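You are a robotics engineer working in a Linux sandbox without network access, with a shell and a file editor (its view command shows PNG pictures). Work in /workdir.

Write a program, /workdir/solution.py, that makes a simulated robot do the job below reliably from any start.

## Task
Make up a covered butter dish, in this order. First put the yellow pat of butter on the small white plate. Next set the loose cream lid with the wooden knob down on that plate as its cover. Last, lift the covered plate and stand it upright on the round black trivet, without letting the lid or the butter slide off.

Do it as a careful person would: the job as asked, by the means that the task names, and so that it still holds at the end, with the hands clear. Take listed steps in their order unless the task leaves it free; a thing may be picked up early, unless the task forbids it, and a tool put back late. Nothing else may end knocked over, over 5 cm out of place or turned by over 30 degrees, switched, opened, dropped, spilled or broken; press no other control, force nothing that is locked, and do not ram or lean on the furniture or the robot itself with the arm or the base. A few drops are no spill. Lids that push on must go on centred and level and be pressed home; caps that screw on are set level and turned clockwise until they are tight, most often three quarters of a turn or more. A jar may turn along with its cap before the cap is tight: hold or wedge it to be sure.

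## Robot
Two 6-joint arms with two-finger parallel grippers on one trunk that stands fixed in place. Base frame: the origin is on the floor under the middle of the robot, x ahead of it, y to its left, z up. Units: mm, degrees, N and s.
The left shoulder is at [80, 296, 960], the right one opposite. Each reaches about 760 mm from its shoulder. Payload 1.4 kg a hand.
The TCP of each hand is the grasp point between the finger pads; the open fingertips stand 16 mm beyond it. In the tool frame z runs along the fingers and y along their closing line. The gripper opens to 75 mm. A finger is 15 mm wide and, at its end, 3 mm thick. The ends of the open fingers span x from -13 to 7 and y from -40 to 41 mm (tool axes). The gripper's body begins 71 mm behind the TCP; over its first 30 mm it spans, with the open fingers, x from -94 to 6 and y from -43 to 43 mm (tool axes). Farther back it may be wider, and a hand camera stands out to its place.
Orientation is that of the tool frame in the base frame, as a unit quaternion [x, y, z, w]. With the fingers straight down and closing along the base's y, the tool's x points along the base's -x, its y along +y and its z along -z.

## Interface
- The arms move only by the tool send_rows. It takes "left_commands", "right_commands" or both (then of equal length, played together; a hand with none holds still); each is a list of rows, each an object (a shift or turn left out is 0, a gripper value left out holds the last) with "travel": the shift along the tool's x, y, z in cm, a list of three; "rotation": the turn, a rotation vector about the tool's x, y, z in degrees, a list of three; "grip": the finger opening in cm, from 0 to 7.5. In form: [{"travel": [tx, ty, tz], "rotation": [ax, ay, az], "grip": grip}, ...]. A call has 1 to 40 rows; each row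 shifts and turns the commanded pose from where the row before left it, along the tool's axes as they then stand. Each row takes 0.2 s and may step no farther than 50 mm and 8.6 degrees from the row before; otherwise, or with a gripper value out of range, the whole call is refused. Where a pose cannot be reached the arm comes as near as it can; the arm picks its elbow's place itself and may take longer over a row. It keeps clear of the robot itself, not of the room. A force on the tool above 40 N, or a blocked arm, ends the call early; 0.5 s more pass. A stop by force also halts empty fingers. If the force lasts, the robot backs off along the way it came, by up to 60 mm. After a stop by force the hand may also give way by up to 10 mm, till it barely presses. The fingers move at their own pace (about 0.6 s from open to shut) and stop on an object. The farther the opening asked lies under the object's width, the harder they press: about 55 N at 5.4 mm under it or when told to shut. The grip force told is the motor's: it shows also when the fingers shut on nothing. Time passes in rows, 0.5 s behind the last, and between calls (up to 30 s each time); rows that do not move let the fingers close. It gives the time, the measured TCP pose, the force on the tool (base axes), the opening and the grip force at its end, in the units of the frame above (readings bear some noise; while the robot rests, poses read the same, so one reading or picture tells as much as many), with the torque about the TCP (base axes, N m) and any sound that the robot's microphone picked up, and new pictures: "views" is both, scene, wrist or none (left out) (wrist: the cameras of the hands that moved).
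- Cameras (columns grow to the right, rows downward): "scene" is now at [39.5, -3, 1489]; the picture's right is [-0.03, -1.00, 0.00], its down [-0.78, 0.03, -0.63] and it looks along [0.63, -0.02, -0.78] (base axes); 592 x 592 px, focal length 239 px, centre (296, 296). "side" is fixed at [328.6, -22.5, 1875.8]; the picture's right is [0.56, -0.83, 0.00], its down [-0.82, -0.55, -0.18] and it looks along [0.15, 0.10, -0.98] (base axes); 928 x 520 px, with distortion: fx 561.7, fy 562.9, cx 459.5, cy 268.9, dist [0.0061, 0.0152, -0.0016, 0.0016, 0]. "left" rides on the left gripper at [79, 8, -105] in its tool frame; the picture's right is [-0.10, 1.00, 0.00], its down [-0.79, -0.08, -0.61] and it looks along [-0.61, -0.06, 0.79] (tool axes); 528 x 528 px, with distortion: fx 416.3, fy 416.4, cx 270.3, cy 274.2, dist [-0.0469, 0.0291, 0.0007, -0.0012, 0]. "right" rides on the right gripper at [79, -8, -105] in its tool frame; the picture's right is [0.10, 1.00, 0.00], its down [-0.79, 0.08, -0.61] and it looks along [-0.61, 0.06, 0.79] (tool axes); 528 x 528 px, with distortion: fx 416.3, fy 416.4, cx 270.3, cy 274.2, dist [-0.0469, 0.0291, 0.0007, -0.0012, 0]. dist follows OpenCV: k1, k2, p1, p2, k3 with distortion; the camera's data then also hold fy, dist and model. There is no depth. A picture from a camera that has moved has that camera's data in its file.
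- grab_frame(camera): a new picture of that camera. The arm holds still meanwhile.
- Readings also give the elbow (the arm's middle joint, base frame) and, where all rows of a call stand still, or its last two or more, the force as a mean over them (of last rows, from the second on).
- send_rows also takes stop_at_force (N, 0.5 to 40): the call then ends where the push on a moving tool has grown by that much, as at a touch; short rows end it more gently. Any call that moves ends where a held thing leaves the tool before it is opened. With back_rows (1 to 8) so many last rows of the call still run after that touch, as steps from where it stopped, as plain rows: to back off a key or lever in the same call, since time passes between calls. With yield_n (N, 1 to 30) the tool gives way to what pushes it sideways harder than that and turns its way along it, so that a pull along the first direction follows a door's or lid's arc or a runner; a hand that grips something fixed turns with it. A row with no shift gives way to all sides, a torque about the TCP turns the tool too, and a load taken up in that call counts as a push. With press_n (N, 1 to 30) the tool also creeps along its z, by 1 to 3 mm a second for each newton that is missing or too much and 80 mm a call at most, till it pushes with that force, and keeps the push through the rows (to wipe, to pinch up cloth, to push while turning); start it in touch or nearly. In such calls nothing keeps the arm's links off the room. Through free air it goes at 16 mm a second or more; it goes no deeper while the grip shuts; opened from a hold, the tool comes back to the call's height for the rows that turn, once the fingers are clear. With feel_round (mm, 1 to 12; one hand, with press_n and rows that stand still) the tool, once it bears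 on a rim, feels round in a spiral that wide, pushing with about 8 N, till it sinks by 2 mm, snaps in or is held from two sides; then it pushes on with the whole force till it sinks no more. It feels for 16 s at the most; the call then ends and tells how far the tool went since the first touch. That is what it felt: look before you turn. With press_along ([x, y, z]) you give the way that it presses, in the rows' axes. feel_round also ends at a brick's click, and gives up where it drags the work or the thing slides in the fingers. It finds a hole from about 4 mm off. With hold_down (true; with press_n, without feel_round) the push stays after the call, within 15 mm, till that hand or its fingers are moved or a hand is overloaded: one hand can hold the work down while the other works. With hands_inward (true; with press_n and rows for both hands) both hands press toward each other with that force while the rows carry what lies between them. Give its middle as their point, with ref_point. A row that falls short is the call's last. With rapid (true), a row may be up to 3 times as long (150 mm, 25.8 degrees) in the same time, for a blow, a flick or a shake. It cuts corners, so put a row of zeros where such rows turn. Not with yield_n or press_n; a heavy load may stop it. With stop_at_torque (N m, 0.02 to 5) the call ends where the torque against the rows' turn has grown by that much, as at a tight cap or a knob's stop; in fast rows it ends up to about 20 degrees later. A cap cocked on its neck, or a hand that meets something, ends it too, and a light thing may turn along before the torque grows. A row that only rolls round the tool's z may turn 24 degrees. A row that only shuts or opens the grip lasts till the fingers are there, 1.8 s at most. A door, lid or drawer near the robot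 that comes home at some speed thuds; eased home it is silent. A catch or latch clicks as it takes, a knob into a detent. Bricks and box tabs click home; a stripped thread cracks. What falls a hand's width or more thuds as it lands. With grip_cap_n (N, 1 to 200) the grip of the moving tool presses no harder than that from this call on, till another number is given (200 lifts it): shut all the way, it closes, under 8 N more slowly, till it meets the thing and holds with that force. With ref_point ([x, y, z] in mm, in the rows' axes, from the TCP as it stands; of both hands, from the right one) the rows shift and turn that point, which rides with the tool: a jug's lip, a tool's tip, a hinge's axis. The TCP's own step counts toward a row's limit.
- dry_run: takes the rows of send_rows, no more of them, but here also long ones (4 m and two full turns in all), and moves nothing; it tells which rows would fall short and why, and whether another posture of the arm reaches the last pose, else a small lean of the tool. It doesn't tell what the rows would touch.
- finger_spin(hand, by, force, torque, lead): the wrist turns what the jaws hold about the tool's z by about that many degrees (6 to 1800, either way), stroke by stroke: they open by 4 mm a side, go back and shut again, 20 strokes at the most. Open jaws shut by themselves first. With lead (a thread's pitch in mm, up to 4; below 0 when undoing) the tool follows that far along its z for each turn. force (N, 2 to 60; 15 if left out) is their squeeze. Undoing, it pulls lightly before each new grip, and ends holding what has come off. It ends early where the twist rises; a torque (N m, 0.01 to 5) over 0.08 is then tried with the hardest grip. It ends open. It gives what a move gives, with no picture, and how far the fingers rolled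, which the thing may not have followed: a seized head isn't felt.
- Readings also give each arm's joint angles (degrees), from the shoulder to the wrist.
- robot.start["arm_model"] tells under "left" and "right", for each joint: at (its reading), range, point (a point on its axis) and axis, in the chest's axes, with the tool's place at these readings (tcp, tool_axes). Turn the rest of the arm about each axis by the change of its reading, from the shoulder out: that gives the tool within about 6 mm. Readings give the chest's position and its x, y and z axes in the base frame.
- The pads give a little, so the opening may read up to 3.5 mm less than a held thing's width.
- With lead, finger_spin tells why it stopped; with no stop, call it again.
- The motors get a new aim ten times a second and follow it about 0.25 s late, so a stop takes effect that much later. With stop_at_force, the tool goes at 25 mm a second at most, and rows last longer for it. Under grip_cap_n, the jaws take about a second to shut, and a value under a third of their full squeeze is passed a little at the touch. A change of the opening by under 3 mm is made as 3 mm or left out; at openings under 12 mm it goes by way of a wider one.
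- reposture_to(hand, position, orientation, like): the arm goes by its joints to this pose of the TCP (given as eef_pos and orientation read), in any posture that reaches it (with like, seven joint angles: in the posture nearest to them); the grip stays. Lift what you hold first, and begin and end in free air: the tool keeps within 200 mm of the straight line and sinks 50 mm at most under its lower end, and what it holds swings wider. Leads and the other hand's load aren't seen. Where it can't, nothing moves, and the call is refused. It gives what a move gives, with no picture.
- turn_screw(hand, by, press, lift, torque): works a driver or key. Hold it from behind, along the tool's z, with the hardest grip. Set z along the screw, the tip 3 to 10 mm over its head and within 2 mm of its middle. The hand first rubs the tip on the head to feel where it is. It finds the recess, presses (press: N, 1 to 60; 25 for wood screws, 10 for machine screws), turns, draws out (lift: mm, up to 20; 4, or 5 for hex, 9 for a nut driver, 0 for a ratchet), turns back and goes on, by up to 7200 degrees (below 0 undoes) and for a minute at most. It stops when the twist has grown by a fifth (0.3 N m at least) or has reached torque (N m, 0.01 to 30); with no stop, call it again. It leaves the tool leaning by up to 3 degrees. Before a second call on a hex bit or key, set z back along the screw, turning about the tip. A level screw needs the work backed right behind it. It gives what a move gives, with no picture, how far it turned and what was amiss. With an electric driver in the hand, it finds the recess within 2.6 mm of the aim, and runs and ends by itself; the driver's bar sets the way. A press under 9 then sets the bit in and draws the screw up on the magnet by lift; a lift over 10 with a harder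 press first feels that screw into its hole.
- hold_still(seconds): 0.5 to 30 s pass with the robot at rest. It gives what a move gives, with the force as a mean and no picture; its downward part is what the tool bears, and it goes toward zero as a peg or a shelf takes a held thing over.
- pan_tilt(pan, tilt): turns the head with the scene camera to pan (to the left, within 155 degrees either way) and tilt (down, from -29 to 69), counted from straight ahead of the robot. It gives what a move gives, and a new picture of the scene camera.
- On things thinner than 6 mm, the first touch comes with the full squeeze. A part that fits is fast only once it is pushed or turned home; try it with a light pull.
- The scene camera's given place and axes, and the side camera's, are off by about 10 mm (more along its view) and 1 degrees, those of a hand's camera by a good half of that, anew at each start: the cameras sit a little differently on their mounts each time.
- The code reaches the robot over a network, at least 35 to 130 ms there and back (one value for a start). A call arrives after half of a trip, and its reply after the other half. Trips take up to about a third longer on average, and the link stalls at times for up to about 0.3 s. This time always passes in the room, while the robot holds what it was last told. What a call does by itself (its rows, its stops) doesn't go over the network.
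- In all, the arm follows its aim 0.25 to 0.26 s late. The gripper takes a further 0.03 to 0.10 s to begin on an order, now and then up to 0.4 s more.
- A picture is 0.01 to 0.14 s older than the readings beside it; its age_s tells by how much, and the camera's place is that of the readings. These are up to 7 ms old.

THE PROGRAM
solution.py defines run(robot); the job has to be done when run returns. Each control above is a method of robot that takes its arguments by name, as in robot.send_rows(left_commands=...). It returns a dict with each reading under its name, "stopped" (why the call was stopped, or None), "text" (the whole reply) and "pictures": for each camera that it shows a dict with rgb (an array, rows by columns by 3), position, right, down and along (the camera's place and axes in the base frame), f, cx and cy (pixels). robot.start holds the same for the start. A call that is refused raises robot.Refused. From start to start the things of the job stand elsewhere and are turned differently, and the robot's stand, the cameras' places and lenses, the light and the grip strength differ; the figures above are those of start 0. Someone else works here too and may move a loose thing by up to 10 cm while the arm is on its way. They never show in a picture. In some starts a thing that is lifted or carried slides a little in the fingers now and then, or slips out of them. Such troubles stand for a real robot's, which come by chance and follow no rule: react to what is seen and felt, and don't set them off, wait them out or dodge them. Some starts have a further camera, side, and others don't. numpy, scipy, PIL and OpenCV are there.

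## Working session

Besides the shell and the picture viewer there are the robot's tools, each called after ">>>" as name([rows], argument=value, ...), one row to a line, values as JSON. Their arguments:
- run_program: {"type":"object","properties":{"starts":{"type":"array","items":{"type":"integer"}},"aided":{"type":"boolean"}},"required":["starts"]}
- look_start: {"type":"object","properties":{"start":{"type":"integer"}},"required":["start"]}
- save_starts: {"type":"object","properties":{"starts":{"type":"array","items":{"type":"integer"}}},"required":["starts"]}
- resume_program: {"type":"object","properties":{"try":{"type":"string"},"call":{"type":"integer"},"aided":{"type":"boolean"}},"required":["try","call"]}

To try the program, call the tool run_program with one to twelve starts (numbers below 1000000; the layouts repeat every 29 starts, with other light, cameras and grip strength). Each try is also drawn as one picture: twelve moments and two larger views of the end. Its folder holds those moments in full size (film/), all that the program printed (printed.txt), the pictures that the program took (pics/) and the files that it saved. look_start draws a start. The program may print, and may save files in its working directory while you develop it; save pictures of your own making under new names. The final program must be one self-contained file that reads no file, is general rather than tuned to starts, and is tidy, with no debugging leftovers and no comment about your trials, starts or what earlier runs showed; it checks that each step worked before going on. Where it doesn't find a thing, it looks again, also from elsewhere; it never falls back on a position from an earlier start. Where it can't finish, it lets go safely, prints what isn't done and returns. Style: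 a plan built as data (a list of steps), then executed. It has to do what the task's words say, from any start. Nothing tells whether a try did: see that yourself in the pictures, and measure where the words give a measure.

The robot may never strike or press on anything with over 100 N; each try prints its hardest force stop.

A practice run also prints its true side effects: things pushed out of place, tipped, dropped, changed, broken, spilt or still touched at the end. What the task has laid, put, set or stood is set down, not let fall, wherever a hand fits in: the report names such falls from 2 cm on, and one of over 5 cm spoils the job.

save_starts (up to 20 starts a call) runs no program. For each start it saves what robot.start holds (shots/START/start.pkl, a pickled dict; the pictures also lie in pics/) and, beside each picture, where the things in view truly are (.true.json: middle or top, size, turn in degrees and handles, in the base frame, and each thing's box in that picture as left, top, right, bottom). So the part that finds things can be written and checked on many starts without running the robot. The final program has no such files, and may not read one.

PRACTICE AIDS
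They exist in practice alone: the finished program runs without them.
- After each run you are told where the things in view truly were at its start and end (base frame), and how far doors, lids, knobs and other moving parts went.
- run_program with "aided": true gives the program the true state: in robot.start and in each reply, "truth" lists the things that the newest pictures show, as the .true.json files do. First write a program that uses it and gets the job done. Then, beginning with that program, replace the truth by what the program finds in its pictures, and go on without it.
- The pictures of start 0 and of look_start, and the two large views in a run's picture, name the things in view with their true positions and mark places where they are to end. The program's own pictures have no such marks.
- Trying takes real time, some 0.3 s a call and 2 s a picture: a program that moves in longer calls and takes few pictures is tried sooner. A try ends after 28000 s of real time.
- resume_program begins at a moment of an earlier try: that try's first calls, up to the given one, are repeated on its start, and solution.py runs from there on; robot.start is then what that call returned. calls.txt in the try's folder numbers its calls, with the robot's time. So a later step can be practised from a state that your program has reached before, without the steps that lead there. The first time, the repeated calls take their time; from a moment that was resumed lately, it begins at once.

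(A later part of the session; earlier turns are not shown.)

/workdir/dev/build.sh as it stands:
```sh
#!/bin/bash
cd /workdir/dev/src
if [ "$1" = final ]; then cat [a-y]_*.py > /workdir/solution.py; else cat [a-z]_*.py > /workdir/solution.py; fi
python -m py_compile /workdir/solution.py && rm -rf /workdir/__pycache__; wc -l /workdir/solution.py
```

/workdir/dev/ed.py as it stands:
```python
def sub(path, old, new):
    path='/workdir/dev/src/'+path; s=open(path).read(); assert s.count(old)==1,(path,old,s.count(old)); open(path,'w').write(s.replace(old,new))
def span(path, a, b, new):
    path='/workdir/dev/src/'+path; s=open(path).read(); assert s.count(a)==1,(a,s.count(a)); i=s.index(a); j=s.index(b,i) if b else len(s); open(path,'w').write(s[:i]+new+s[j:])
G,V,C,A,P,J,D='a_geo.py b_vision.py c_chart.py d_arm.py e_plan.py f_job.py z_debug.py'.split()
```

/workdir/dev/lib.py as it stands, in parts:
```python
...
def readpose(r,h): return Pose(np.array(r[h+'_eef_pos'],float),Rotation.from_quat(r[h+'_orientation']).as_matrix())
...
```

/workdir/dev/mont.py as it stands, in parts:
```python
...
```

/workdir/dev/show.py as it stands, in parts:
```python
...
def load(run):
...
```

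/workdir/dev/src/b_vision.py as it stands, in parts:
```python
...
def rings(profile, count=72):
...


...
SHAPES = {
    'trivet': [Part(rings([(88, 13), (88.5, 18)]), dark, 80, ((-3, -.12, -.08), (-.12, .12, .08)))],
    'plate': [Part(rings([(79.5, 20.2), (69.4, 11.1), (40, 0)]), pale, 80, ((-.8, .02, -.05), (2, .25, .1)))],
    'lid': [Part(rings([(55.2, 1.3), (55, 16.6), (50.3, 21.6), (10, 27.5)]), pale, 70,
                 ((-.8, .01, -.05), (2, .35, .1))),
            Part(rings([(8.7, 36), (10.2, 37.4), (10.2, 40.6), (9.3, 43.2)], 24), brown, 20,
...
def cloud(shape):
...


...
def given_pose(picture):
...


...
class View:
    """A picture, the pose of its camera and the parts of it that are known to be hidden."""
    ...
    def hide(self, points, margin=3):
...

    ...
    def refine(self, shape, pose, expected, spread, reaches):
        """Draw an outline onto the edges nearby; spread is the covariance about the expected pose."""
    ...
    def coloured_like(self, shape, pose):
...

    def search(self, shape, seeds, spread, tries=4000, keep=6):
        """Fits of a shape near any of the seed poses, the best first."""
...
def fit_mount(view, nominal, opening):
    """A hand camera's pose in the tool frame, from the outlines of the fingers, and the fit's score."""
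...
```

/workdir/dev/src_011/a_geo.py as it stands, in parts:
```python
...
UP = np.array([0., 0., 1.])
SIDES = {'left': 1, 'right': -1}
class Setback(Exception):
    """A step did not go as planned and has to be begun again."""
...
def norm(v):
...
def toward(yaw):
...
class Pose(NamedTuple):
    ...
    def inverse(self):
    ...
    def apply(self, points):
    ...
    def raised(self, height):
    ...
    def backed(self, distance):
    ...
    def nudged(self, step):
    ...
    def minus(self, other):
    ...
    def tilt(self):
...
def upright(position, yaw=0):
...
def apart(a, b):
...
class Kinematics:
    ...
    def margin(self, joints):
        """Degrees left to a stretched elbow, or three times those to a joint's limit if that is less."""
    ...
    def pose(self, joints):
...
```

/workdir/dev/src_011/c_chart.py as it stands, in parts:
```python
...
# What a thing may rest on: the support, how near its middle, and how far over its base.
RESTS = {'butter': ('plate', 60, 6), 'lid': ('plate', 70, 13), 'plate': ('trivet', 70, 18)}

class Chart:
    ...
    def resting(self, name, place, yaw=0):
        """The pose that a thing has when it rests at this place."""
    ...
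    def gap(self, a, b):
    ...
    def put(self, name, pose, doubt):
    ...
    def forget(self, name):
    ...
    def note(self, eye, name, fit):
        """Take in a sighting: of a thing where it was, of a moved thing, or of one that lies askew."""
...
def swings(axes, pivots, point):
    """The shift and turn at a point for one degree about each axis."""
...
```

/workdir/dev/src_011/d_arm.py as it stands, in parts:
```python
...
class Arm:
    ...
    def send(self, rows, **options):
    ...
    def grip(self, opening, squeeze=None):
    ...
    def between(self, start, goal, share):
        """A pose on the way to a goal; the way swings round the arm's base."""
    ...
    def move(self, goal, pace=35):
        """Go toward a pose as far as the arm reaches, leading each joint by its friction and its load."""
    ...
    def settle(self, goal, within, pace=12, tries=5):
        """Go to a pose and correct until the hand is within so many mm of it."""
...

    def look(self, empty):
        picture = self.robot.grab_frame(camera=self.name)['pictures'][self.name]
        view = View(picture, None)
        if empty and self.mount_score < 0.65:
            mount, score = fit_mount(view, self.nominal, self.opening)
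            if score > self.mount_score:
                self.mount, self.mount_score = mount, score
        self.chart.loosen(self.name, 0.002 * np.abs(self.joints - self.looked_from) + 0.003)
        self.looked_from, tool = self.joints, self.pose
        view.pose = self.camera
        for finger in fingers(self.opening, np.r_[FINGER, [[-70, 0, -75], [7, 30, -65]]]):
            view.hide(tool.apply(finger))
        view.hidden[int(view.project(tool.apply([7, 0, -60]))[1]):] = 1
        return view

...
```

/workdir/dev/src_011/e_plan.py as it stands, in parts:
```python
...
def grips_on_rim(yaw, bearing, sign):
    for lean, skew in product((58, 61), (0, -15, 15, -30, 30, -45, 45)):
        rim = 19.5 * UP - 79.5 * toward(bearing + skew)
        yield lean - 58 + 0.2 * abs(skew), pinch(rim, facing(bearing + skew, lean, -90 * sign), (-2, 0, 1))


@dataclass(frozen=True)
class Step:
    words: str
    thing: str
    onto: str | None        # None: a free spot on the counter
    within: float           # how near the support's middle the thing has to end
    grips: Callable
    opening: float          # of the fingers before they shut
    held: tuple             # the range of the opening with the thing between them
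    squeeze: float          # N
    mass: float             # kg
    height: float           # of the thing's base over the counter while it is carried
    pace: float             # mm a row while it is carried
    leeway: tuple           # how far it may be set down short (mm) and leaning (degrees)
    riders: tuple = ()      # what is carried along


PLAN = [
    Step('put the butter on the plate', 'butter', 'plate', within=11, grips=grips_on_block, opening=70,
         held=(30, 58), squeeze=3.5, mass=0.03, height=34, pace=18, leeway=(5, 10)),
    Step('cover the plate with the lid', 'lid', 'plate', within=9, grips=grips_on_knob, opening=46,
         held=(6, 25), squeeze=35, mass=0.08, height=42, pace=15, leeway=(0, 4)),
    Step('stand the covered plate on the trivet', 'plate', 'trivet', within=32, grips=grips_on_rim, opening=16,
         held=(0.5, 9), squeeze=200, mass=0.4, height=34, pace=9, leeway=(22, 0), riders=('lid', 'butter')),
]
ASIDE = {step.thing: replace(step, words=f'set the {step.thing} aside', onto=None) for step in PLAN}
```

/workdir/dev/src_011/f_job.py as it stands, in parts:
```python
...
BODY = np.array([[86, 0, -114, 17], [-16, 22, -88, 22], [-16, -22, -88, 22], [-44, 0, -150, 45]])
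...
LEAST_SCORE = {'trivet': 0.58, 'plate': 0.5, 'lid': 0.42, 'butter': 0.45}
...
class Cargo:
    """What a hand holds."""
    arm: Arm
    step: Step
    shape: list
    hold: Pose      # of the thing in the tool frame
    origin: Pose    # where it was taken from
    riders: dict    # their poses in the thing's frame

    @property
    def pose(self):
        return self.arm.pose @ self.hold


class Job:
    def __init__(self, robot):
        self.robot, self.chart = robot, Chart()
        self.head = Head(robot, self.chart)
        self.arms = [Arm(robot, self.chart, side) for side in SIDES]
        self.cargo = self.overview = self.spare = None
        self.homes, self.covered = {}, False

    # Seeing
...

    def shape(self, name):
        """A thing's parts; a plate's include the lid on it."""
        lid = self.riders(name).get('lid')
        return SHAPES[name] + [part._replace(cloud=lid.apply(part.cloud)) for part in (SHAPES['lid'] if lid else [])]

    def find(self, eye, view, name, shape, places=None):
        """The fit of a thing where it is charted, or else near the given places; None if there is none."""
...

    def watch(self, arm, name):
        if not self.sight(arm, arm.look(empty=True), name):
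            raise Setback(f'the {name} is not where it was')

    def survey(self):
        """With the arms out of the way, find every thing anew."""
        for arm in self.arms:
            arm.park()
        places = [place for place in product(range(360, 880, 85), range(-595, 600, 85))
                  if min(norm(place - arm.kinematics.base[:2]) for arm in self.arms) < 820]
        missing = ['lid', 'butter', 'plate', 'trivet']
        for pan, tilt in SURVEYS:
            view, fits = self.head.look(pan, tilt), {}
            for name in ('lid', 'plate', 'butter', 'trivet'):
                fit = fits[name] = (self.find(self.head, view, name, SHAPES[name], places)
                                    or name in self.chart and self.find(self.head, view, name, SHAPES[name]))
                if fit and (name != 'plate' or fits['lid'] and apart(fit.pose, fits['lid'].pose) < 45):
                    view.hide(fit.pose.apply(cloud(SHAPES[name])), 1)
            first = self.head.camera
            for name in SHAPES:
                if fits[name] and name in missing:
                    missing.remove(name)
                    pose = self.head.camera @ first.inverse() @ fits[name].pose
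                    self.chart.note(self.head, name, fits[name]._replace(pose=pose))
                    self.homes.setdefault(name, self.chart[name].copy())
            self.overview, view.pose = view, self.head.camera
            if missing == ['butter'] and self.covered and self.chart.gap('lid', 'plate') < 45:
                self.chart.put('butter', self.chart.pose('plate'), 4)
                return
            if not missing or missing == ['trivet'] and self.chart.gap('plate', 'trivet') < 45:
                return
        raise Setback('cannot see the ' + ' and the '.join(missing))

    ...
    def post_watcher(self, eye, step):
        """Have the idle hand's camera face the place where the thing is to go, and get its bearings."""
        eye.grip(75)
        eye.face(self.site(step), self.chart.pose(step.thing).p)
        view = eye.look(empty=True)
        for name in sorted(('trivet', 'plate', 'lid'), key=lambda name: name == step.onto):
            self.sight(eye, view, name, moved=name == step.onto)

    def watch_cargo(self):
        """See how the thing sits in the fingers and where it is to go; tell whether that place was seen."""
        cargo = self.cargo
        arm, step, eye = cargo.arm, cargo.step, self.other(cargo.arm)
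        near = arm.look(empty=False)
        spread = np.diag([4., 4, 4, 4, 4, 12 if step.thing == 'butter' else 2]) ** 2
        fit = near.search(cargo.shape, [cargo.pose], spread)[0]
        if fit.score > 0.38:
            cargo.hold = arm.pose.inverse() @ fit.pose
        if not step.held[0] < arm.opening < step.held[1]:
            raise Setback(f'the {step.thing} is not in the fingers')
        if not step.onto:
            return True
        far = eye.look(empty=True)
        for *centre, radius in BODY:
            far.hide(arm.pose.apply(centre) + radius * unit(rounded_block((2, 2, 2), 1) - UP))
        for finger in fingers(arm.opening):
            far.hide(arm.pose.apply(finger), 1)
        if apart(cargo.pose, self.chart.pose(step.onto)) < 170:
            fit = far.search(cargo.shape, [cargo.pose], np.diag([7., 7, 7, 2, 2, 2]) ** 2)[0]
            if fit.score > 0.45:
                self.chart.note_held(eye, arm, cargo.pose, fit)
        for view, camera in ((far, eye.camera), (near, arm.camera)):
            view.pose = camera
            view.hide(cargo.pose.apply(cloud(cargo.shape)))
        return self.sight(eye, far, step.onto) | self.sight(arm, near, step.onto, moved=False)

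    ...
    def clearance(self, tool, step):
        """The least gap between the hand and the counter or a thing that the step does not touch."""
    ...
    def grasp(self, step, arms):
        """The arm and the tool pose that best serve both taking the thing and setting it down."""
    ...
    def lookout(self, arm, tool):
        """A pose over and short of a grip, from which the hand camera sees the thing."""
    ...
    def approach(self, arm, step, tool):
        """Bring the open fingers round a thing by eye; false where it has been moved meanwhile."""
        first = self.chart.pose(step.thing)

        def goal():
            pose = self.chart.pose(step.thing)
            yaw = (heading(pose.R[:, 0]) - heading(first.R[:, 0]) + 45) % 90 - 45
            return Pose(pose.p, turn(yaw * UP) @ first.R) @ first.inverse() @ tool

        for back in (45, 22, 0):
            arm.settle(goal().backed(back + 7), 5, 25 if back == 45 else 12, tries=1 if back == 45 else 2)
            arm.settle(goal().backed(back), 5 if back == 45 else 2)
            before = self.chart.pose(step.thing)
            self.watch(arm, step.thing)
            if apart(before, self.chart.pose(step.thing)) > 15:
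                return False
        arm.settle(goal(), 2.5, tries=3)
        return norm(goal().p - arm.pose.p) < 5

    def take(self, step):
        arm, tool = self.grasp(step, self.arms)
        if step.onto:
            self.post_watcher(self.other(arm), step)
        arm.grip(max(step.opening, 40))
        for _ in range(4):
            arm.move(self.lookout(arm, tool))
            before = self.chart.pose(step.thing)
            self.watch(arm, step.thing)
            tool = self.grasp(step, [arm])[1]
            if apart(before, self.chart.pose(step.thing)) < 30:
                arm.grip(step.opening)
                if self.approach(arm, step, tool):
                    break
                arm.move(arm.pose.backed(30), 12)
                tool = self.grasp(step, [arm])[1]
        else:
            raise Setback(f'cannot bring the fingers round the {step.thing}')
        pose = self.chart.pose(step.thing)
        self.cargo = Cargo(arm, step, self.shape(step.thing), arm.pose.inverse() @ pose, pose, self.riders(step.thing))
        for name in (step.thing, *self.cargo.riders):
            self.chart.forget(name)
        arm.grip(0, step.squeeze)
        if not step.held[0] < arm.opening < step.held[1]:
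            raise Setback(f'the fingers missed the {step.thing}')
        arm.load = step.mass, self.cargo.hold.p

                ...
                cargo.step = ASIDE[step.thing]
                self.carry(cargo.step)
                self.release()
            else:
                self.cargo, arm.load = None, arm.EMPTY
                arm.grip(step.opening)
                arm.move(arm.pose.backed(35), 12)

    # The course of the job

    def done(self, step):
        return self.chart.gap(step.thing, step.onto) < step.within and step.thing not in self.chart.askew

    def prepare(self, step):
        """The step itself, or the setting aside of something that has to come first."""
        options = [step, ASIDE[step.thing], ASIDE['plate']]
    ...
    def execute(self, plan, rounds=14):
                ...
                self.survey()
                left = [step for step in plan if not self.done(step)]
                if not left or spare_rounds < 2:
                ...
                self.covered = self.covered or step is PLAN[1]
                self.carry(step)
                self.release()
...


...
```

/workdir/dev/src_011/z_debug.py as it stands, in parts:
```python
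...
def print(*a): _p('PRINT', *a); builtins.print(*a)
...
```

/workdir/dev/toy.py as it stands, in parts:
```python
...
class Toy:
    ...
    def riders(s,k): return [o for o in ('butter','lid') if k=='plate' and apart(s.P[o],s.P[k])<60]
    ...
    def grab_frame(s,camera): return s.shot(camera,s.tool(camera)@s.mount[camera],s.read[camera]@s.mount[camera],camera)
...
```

```bash
cd /workdir/dev; cat > x9.py <<'E'
from show import *
H=pickle.load(open('holds.pkl','rb'))
for run in sorted({d['run'] for d in H}):
    st,calls,S=load(run); M={}
    for h in SIDES:
        nominal=readpose(st,h).inverse()@given_pose(st['pictures'][h]); fits=[]
        for n,c in calls.items():
            if c[2]=='grab_frame' and c[3]['camera']==h and n<140:
                op=[calls[m][4][h+'_opening'] for m in range(n,0,-1) if h+'_opening' in calls[m][4]][0]
                if op>39.5 or 14<op<18:
                    m,s=fit_mount(View(c[4]['pictures'][h],None),nominal,op); fits.append((s,m,op,n))
        best=max(fits,key=lambda f:f[0]); good=[f for f in fits if f[0]>.5]
        E=np.array([f[1].minus(nominal) for f in good]); mean=np.average(E,0,[f[0]**4 for f in good]); M[h]=nominal.nudged(mean)
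        first=next((f for f in fits if f[0]>=.65),best)
        def tip(m): return (m@M[h].inverse()).apply([0,0,8])-[0,0,8]
        print(run,h,len(fits),len(good),f'best {best[0]:.2f} first n{first[3]} {first[0]:.2f}',first[1].minus(M[h]).round(1),'sd',E.std(0).round(1),'tip sd',np.std([tip(f[1]) for f in good],0).round(1))
    for d in H:
        if d['run']==run and d['name']=='plate' and d['tilt']<3 and d['n']<200:
            v=View(d['pic'],Pose(*d['cam'])); v.hidden=d['hidden'].copy(); pose=Pose(*d['old'][0]); h=calls[d['n']][3]['camera']
            off=pose.R.T@((d['tl']-d['tp'])*[1,1,0]+[0,0,13.6]); shape=SHAPES['plate']+[p._replace(cloud=p.cloud+off) for p in SHAPES['lid']]
            f=v.refine(shape,pose,pose,np.diag([4,4,4,2,2,.1])**2,(12,8,6,4,3,2)); v.hide(f.pose.apply(cloud(shape[1:])),4)
            f=v.refine(SHAPES['plate'],f.pose,f.pose,np.diag([4,4,4,2,2,.1])**2,(8,6,4,3,2))
            tool=v.pose@M[h].inverse(); rim=tool.inverse().apply(f.pose.apply(rings([(79.3,19.3)],720))); k=np.argmin(np.abs(rim[:,0]+2)+(rim[:,2]>60)*99)
            print('     ',d['n'],f'{f.score:.2f} rim in tool (x, up, z)',(rim[k]*[1,np.sign(tool.R[2,1]),1]).round(1))
E
python x9.py | sed 's/  */ /g; s/\[ /[/g'
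```

```text
011_start10 left 18 18 best 0.80 first n30 0.65 [0.4 -1.3 -0.3 -0.3 -0.2 -0.4] sd [0.3 0.8 0.4 0.2 0.1 0.3] tip sd [0.1 0.2 0.5]
011_start10 right 13 13 best 0.73 first n11 0.69 [0.3 -1.5 -0.2 -0.3 -0.1 -0.5] sd [0.2 1.6 0.4 0.3 0.1 0.7] tip sd [0.2 0.1 0.5]
 112 0.71 rim in tool (x, up, z) [-1.8 -2. 7.3]
 115 0.66 rim in tool (x, up, z) [-2.3 -2.1 7.6]
 118 0.28 rim in tool (x, up, z) [-2. -1.6 4.9]
 121 0.61 rim in tool (x, up, z) [-2.3 -2.6 10.3]
011_start14 left 14 13 best 0.80 first n30 0.67 [-0.2 2. -0.1 0.4 -0. 0.7] sd [0.3 0.9 0.3 0.2 0.1 0.3] tip sd [0.1 0.1 0.5]
011_start14 right 15 15 best 0.71 first n8 0.67 [0.2 0.5 -0.5 0. -0. 0.2] sd [0.1 0.7 0.3 0.1 0. 0.3] tip sd [0.1 0.1 0.2]
011_start17 left 15 14 best 0.72 first n98 0.72 [0.2 0.3 -0.1 0.1 -0.1 0.1] sd [0.2 0.4 0.3 0.1 0.1 0.2] tip sd [0.1 0.1 0.3]
011_start17 right 15 15 best 0.79 first n11 0.73 [0.1 0.2 -0.4 0. 0.1 0.1] sd [0.6 0.9 0.9 0.2 0.1 0.4] tip sd [0.6 0.1 0.9]
 117 0.78 rim in tool (x, up, z) [-1.9 -1.1 4.8]
 126 0.64 rim in tool (x, up, z) [-1.9 -1.6 0.5]
 185 0.64 rim in tool (x, up, z) [-2.1 -2. 3.6]
 187 0.77 rim in tool (x, up, z) [-1.7 -1.5 4.2]
 193 0.48 rim in tool (x, up, z) [-2.2 -1.7 4. ]
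011_start2 left 15 14 best 0.82 first n60 0.79 [0.1 0.2 -0.2 -0. 0.1 0.1] sd [1.7 0.4 2.5 0.1 0.2 0.2] tip sd [1.4 0.3 2.8]
011_start2 right 16 16 best 0.85 first n22 0.66 [-0.1 0.3 -0.1 0. 0.1 0.1] sd [0.2 0.2 0.3 0. 0. 0.1] tip sd [0.1 0.1 0.3]
 118 0.75 rim in tool (x, up, z) [-1.8 -1.7 1.9]
 121 0.74 rim in tool (x, up, z) [-2.1 -1.7 0.8]
 124 0.78 rim in tool (x, up, z) [-2.3 -2. 0.4]
 127 0.69 rim in tool (x, up, z) [-1.9 -1.5 6.1]
 130 0.78 rim in tool (x, up, z) [-2.2 -2. 1.7]
011_start5 left 14 13 best 0.80 first n12 0.66 [0.4 1.6 -0.9 0.2 0. 0.6] sd [1.8 0.9 2.7 0.2 0.1 0.4] tip sd [1.5 0.4 2.9]
011_start5 right 17 17 best 0.74 first n5 0.72 [-0. 0.2 -0.1 0. 0. 0.1] sd [0.1 0.3 0.2 0.1 0. 0.1] tip sd [0.1 0. 0.2]
 112 0.81 rim in tool (x, up, z) [-2.1 -1.6 4.7]
 115 0.73 rim in tool (x, up, z) [-2.1 -1.6 4.2]
 118 0.68 rim in tool (x, up, z) [-1.8 -1.5 11. ]
 121 0.77 rim in tool (x, up, z) [-1.7 -1.7 5.6]
 129 0.74 rim in tool (x, up, z) [-1.8 -1.8 4.3]
011_start8 left 16 15 best 0.69 first n52 0.68 [-0. 1.1 0. 0.2 -0.1 0.4] sd [0.2 0.9 0.2 0.2 0.1 0.3] tip sd [0.1 0.1 0.3]
011_start8 right 18 18 best 0.86 first n11 0.71 [0.3 -0.4 -0.4 -0.1 0. -0.1] sd [1.5 0.7 2. 0.1 0.1 0.3] tip sd [1.3 0.2 2.1]
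 109 0.79 rim in tool (x, up, z) [-1.9 -1.8 0.4]
 112 0.66 rim in tool (x, up, z) [-2.3 -1.8 2.8]
 115 0.72 rim in tool (x, up, z) [-2. -2.1 1.9]
 118 0.69 rim in tool (x, up, z) [-2.1 -2. 1.4]
 123 0.62 rim in tool (x, up, z) [-2.1 -1.7 2.1]
```

```bash
cd /workdir/dev; cat > x10.py <<'E'
from show import *
for run in sorted(glob.glob('/workdir/runs/01[01]_*')):
    run=run.split('/')[-1]
    st,calls,S=load(run)
    for h in SIDES:
        nominal=readpose(st,h).inverse()@given_pose(st['pictures'][h]); fits=[]
        for n,c in calls.items():
            if c[2]=='grab_frame' and c[3]['camera']==h and n<140:
                op=[calls[m][4][h+'_opening'] for m in range(n,0,-1) if h+'_opening' in calls[m][4]][0]
                if op>39.5 or 14<op<18:
                    m,s=fit_mount(View(c[4]['pictures'][h],None),nominal,op); fits.append((s,m,op,n))
        tips=np.array([f[1].inverse().apply([0,0,8]) for f in fits]); d=norm(tips-np.median(tips,0))
        print(run,h,'first',[f'{f[0]:.2f}/{e:.1f}' for f,e in zip(fits[:4],d)],'off',[(f[3],round(f[2]),f'{f[0]:.2f}',round(e,1)) for f,e in zip(fits,d) if e>1.5])
E
python x10.py | sed "s/  */ /g; s/\[ /[/g; s/np.float64//g; s/'//g"
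```

```text
010_start10 left first [0.71/0.0] off []
numpy/_core/fromnumeric.py:3860: RuntimeWarning: Mean of empty slice.
  return _methods._mean(a, axis=axis, dtype=dtype,
numpy/_core/_methods.py:144: RuntimeWarning: invalid value encountered in scalar divide
  ret = ret.dtype.type(ret / rcount)
Traceback (most recent call last):
  File "/workdir/dev/x10.py", line 13, in <module>
    print(run,h,'first',[f'{f[0]:.2f}/{e:.1f}' for f,e in zip(fits[:4],d)],'off',[(f[3],round(f[2]),f'{f[0]:.2f}',round(e,1)) for f,e in zip(fits,d) if e>1.5])
                                                          ~~~^^^^^^^^^^^^
TypeError: 'numpy.float64' object is not iterable
```

```bash
cd /workdir/dev; sed -i 's/01\[01\]_/011_/' x10.py; python x10.py | sed "s/  */ /g; s/\[ /[/g; s/np.float64//g; s/'//g"
```

```text
011_start10 left first [0.64/0.3, 0.63/0.3, 0.65/0.4, 0.65/0.3] off [(74, 75, 0.52, (1.7))]
011_start10 right first [0.69/0.5, 0.67/0.5, 0.65/0.4, 0.73/0.4] off []
011_start14 left first [0.60/0.9, 0.58/0.5, 0.64/0.5, 0.67/0.2] off [(56, 54, 0.45, (6.5))]
011_start14 right first [0.67/0.6, 0.56/0.9, 0.59/0.5, 0.68/0.0] off []
011_start17 left first [0.45/3.9, 0.55/0.2, 0.55/0.7, 0.56/0.3] off [(8, 75, 0.45, (3.9))]
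011_start17 right first [0.73/0.2, 0.77/0.3, 0.79/0.2, 0.78/0.3] off [(105, 16, 0.62, (2.2)), (108, 16, 0.56, (2.5)), (111, 16, 0.54, (2.6)), (135, 16, 0.70, (1.9))]
011_start2 left first [0.63/1.8, 0.59/1.9, 0.58/1.8, 0.58/1.7] off [(8, 75, 0.63, (1.8)), (31, 75, 0.59, (1.9)), (34, 75, 0.58, (1.8)), (37, 75, 0.58, (1.7)), (43, 75, 0.58, (1.8)), (111, 16, 0.57, (10.7)), (114, 16, 0.49, (15.3)), (137, 16, 0.70, (1.7))]
011_start2 right first [0.62/0.4, 0.61/0.1, 0.66/0.1, 0.72/0.0] off []
011_start5 left first [0.62/1.9, 0.66/0.7, 0.62/0.9, 0.66/1.5] off [(8, 70, 0.62, (1.9)), (20, 70, 0.66, (1.5)), (105, 16, 0.58, (11.5)), (109, 16, 0.40, (5.1)), (137, 16, 0.73, (2.2))]
011_start5 right first [0.72/0.1, 0.59/0.2, 0.71/0.1, 0.71/0.1] off []
011_start8 left first [0.61/0.2, 0.59/0.2, 0.63/0.2, 0.64/0.2] off []
011_start8 right first [0.71/0.3, 0.81/0.7, 0.85/0.6, 0.86/0.5] off [(100, 16, 0.69, (3.3)), (103, 16, 0.63, (2.6)), (106, 16, 0.52, (10.1))]
```

```bash
cd /workdir/dev; python - <<'E'
from ed import *
sub(C,"'lid': ('plate', 70, 13)","'lid': ('plate', 70, 13.6)")
sub(A,"""    def look(self, empty):
        picture = self.robot.grab_frame(camera=self.name)['pictures'][self.name]
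        view = View(picture, None)
        if empty and self.mount_score < 0.65:""","""    def look(self):
        picture = self.robot.grab_frame(camera=self.name)['pictures'][self.name]
        view = View(picture, None)
        if self.load is self.EMPTY and self.opening > 35 and self.mount_score < 0.7:""")
sub(P,"rim = 19.5 * UP - 79.5 * toward(bearing + skew)","rim = 20.7 * UP - 78.7 * toward(bearing + skew)")
span(P,"@dataclass(frozen=True)",None,'''@dataclass(frozen=True)
class Step:
    words: str
    thing: str
    onto: str | None        # None: a free spot on the counter
    within: float           # how near the support's middle the thing has to end
    grips: Callable
    stations: dict          # the fingers' opening at each distance from the grip on the way in
    held: tuple             # the range of the opening with the thing between the fingers
    squeeze: float          # N
    mass: float             # kg
    height: float           # of the thing over the counter while it is carried
    pace: float             # mm a row while it is carried
    droop: float            # how far it may tip while it is carried
    leeway: tuple           # how far it may be set down short (mm) and leaning (degrees)
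    riders: tuple = ()      # what is carried along


PLAN = [
    Step('put the butter on the plate', 'butter', 'plate', within=15, grips=grips_on_block,
         stations={45: 70, 22: 70, 0: 70}, held=(30, 58), squeeze=3.5,
         mass=0.03, height=34, pace=18, droop=40, leeway=(5, 10)),
    Step('cover the plate with the lid', 'lid', 'plate', within=10, grips=grips_on_knob,
         stations={45: 46, 22: 46, 0: 46}, held=(6, 25), squeeze=35,
         mass=0.08, height=42, pace=15, droop=25, leeway=(0, 4)),
    Step('stand the covered plate on the trivet', 'plate', 'trivet', within=30, grips=grips_on_rim,
         stations={45: 28, 24: 28, 11: 28, 0: 16}, held=(0.5, 9), squeeze=200,
         mass=0.4, height=35, pace=9, droop=9, leeway=(22, 0), riders=('lid', 'butter')),
]
ASIDE = {step.thing: replace(step, words=f'set the {step.thing} aside', onto=None) for step in PLAN}


''')
span(J,"@dataclass\nclass Cargo:","class Job:",'''@dataclass
class Cargo:
    """What a hand holds."""
    arm: Arm
    step: Step
    taken: Pose     # of the tool as the fingers shut
    hold: Pose      # of the thing in the tool frame
    riders: dict    # their poses in the thing's frame

    @property
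    def pose(self):
        return self.arm.pose @ self.hold

    @property
    def gripped(self):
        return self.step.held[0] < self.arm.opening < self.step.held[1]

    @property
    def shape(self):
        """The thing's parts; a plate's include the lid on it."""
        cover = SHAPES['lid'] if 'lid' in self.riders else []
        return SHAPES[self.step.thing] + [part._replace(cloud=self.riders['lid'].apply(part.cloud)) for part in cover]

    def aloft(self, tool, level):
        """The tool pose raised or lowered until the thing's lowest point is at this level."""
        return tool.raised(level - (tool @ self.hold).apply(cloud(self.shape))[:, 2].min())

    def check(self, view):
        """See how the thing sits in the fingers: as before, unless another seat fits clearly better."""
        pose, spin = self.pose, 12 if self.step.thing == 'butter' else 1
        fit = view.refine(self.shape, pose, pose, np.diag([1.5, 1.5, 1.5, 1, 1, spin / 4]) ** 2, (8, 6, 4, 3, 2))
        swing = 8 * swings(np.eye(3), self.arm.pose.p, pose.p)
        slid = view.search(self.shape, [pose], swing @ swing.T + np.diag([4, 4, 4, 1, 1, spin]) ** 2, 12000, 10)[0]
        if slid.score > fit.score + 0.08:
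            fit = slid
        if fit.score > 0.36:
            self.hold = self.arm.pose.inverse() @ fit.pose
        if not self.gripped:
            raise Setback(f'the {self.step.thing} is not in the fingers')
        if self.pose.tilt() > self.step.droop:
            raise Setback(f'the {self.step.thing} has tipped in the fingers')


''')
span(J,"    def shape(self, name):","    def watch(self, arm, name):",'''    def find(self, eye, view, name, places=None):
        """The fit of a thing where it is charted, or else near the given places; None if there is none."""
        near, view.pose = places is None, eye.camera
        seeds = [self.chart.pose(name)] if near else [self.chart.resting(name, np.array(place)) for place in places]
        spread = self.chart.spread(eye, name if near else None, seeds[len(seeds) // 2].p)
        wander, tipping = (3, 4 if name in self.chart.askew else 1) if near else (35, 2)
        spread += np.diag([wander, wander, 3 * tipping, tipping, tipping, 12 if name == 'butter' else 0.1]) ** 2
        if name == 'butter':
            seeds = [seed @ upright([0, 0, 0], yaw) for seed in seeds for yaw in range(0, 180, 30)]
        sure = np.trace(spread[:3, :3]) < 15 ** 2
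        for fit in view.search(SHAPES[name], seeds, spread, *((4000, 6) if sure else (30000, 20))):
            plain = sure and fit.width > 80 and fit.score > LEAST_SCORE[name] - 0.07
            if plain or fit.score > LEAST_SCORE[name] and view.coloured_like(SHAPES[name], fit.pose):
                return fit
        return None

    def sight(self, eye, view, name, moved=True, along=()):
        """Find a charted thing again. It may have been moved with what it bears; a lid then shows where to."""
        along = set(along) | set(self.riders(name))
        if 'lid' in along:
            along.remove('lid')
            self.sight(eye, view, 'lid', moved, {name, *along})
            view.pose, moved = eye.camera, False
            view.hide(self.chart.pose('lid').apply(cloud(SHAPES['lid'])), 4)
        before = self.chart[name].copy()
        around = before + list(product((-80, 0, 80), repeat=2))
        fit = self.find(eye, view, name) or moved and self.find(eye, view, name, around)
        if fit:
            self.chart.note(eye, name, fit)
            shift = self.chart[name] - before
            if norm(shift) > 12:
                for other in along:
                    self.chart.put(other, self.chart.pose(other).nudged(np.r_[shift, np.zeros(4)]), 4)
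        return bool(fit)

''')
sub(J,"self.sight(arm, arm.look(empty=True), name)","self.sight(arm, arm.look(), name)")
sub(J,"""(self.find(self.head, view, name, SHAPES[name], places)
                                    or name in self.chart and self.find(self.head, view, name, SHAPES[name]))""",
"""(self.find(self.head, view, name, places)
                                    or name in self.chart and self.find(self.head, view, name))""")
sub(J,"view = eye.look(empty=True)","view = eye.look()")
span(J,"        near = arm.look(empty=False)","        for *centre, radius in BODY:",'''        near = arm.look()
        cargo.check(near)
        if not step.onto:
            return True
        far = eye.look()
''')
sub(J,"return self.sight(eye, far, step.onto) | self.sight(arm, near, step.onto, moved=False)","return self.sight(eye, far, step.onto) or self.sight(arm, near, step.onto, moved=False)")
span(J,"        for back in (45, 22, 0):","    # The course of the job",'''        for back, opening in step.stations.items():
            far = back == max(step.stations)
            if abs(opening - arm.opening) > 3:
                arm.grip(opening)
            arm.settle(goal().backed(back + 7), 5, 25 if far else 12, tries=1 if far else 2)
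            arm.settle(goal().backed(back), 5 if far else 2)
            self.watch(arm, step.thing)
            if norm(goal().backed(back).p - arm.pose.p) > (18 if back > 20 else 7):
                return False
        arm.settle(goal(), 2.5, tries=3)
        return norm(goal().p - arm.pose.p) < 5

    def take(self, step):
        arm, tool = self.grasp(step, self.arms)
        if step.onto:
            self.post_watcher(self.other(arm), step)
        arm.grip(max(40, *step.stations.values()))
        for _ in range(4):
            arm.move(self.lookout(arm, tool))
            before = self.chart.pose(step.thing)
            self.watch(arm, step.thing)
            tool = self.grasp(step, [arm])[1]
            if apart(before, self.chart.pose(step.thing)) < 30:
                if self.approach(arm, step, tool):
                    break
                arm.move(arm.pose.backed(30), 12)
                tool = self.grasp(step, [arm])[1]
        else:
            raise Setback(f'cannot bring the fingers round the {step.thing}')
        hold = arm.pose.inverse() @ self.chart.pose(step.thing)
        self.cargo = Cargo(arm, step, arm.pose, hold, self.riders(step.thing))
        for name in (step.thing, *self.cargo.riders):
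            self.chart.forget(name)
        arm.grip(0, step.squeeze)
        if not self.cargo.gripped:
            raise Setback(f'the fingers missed the {step.thing}')
        arm.load = step.mass, hold.p

    def level(self, goal):
        """The lowest level at which the cargo and the hand pass clear of everything on the way to a goal."""
        cargo = self.cargo
        arm, step = cargo.arm, cargo.step
        way = [arm.between(arm.pose, goal, share) for share in np.linspace(0, 1, 12)]
        levels = max(self.chart.counter + step.height, cargo.origin + 15) + np.arange(0, 32, 8)
        for level in levels:
            tools = [cargo.aloft(tool, level) for tool in way]
            if all(self.clearance(tool, step) > 14 and arm.margin(tool) > 0 for tool in tools):
                return level
        return levels[0]

    def carry(self):
        """Bring the cargo over its place by eye, and set it down."""
        cargo = self.cargo
        arm, step = cargo.arm, cargo.step

        def landing():
            tool = self.landing(arm, step, cargo.hold)[1]
            if tool is None:
                raise Setback(f'the place for the {step.thing} is out of reach')
            return tool

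        level = self.level(landing())
        arm.settle(cargo.aloft(arm.pose, level), 4, step.pace / 2, tries=3)
        for _ in range(12):
            seen = self.watch_cargo()
            goal = cargo.aloft(landing(), level)
            left = apart(goal, arm.pose)
            if left < 8:
                break
            arm.move(arm.between(arm.pose, goal, 1 / np.ceil(left / 130)), step.pace)
        if not seen:
            raise Setback(f'the {step.onto} is not where it was')
        arm.settle(landing().raised(11), 2.5, 6)
        self.watch_cargo()
        if apart(landing(), arm.pose) > 15:
            raise Setback(f'the {step.onto} has been moved')
        arm.set_down(landing())

    def release(self):
        cargo, self.cargo = self.cargo, None
        arm, step, pose = cargo.arm, cargo.step, cargo.pose
        arm.load = arm.EMPTY
        arm.grip(min(arm.opening + 16, step.stations[0]))
        self.chart.put(step.thing, pose, 5)
        for name, seat in cargo.riders.items():
            self.chart.put(name, pose @ seat, 5)
        tool = arm.pose
        arm.move(tool.backed(35), 8)
        arm.move(self.lookout(arm, tool), 20)
        view = arm.look()
        for name in filter(None, (step.thing, step.onto)):
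            self.sight(arm, view, name, moved=False)

    def recover(self):
        """After a setback: put what is still held back where it came from, and let go."""
        cargo = self.cargo
        if not cargo:
            return
        arm, pace = cargo.arm, cargo.step.pace
        try:
            arm.send([{}] * 6)
            if cargo.gripped:
                if apart(arm.pose, cargo.taken) > 10:
                    level = self.level(cargo.taken)
                    arm.settle(cargo.aloft(arm.pose, level), 4, pace / 2, tries=2)
                    arm.move(cargo.aloft(cargo.taken, level), pace)
                arm.set_down(cargo.taken)
        finally:
            self.release()

''')
sub(J,"""    hold: Pose      # of the thing in the tool frame
""","""    origin: float   # the level that the thing was taken from
    hold: Pose      # of the thing in the tool frame
""")
sub(J,"""        hold = arm.pose.inverse() @ self.chart.pose(step.thing)
        self.cargo = Cargo(arm, step, arm.pose, hold, self.riders(step.thing))""","""        pose = self.chart.pose(step.thing)
        self.cargo = Cargo(arm, step, arm.pose, pose.p[2], arm.pose.inverse() @ pose, self.riders(step.thing))""")
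sub(J,"arm.load = step.mass, hold.p","arm.load = step.mass, self.cargo.hold.p")
sub(A,"    def look(self):",'''    def set_down(self, goal):
        """Lower a load gently to a pose, and hand its weight over."""
        self.settle(goal.raised(6), 2, 4, tries=3)
        self.load = self.EMPTY
        self.move(goal.raised(-1), 3)

    def look(self):''')
sub(J,"""    def done(self, step):
        return self.chart.gap(step.thing, step.onto) < step.within and step.thing not in self.chart.askew
""",'''    def undone(self, plan):
        """The steps still to do. Once a step is done, those before it are not redone for a few millimetres."""
        left, grace = [], 0
        for step in reversed(plan):
            if self.chart.gap(step.thing, step.onto) < step.within + grace and step.thing not in self.chart.askew:
                grace = 6
            else:
                left.insert(0, step)
        return left
''')
sub(J,"left = [step for step in plan if not self.done(step)]","left = self.undone(plan)")
sub(J,"self.carry(step)","self.carry()")
E
grep -n "empty" src/*.py; ./build.sh; (time xargs -P2 -L1 python toy.py < toys.txt) 2>&1 | cut -c1-200
```

```text
1266 /workdir/solution.py
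The covered dish is on the trivet.
1 {'move_butter': (60, -60, 200)} calls 128 ['moved butter', 'butter fell -1', 'lid fell -3', 'plate fell -2'] gaps [2, 3, 4] held False
The covered dish is on the trivet.
2 {'move_plate': (50, 70, 200)} calls 160 ['moved plate', 'butter fell -4', 'lid fell -4', 'lid fell -2', 'plate fell -15'] gaps [7, 4, 8] held False
The covered dish is on the trivet.
3 {'move_lid': (-60, 60, 150)} calls 129 ['butter fell -3', 'moved lid', 'lid fell -2', 'plate fell -4'] gaps [3, 2, 8] held False
The covered dish is on the trivet.
4 {'move_trivet': (-40, 80, 250)} calls 120 ['butter fell -2', 'lid fell -3', 'moved trivet', 'plate fell -3'] gaps [2, 2, 7] held False
Setback: the right arm was stopped: left the tool
The covered dish is on the trivet.
6 {'slip_butter': 60} calls 148 ['butter fell 35', 'butter fell -2', 'lid fell -3', 'plate fell -2'] gaps [2, 2, 4] held False
Setback: the left arm was stopped: left the tool
The covered dish is on the trivet.
7 {'slip_lid': 90} calls 179 ['butter fell -2', 'lid fell 46', 'lid fell -7', 'lid fell -3', 'plate fell -2'] gaps [1, 3, 5] held False
Setback: the right arm was stopped: left the tool
The covered dish is on the trivet.
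8 {'slip_plate': 120} calls 156 ['butter fell -0', 'lid fell -5', 'plate fell 41', 'plate fell -2'] gaps [1, 5, 5] held False
Setback: the right arm was stopped: left the tool
The covered dish is on the trivet.
9 {'slip_plate': 230} calls 119 ['butter fell -2', 'lid fell -7', 'plate fell 8'] gaps [3, 5, 3] held False
The covered dish is on the trivet.
11 {'slide_butter': 50, 'slide_lid': 50, 'slide_plate': 50} calls 121 ['slid', 'butter fell -2', 'slid', 'lid fell -6', 'slid', 'plate fell -3'] gaps [1, 5, 3] held False
Setback: the right arm was stopped: left the tool
The covered dish is on the trivet.
10 {'slip_lid': 150} calls 191 ['butter fell -2', 'lid fell 29', 'lid fell -5', 'lid fell -4', 'plate fell -3'] gaps [2, 4, 6] held False
The covered dish is on the trivet.
13 {'move_plate': (40, -50, 60)} calls 126 ['moved plate', 'butter fell -1', 'lid fell -3', 'plate fell -3'] gaps [1, 3, 6] held False
The covered dish is on the trivet.
12 {'move_trivet': (30, -70, 90)} calls 163 ['butter fell -1', 'lid fell -3', 'moved trivet', 'plate fell 9', 'plate fell -18'] gaps [1, 2, 5] held False

real	2m23.026s
user	4m34.103s
sys	0m3.235s
```

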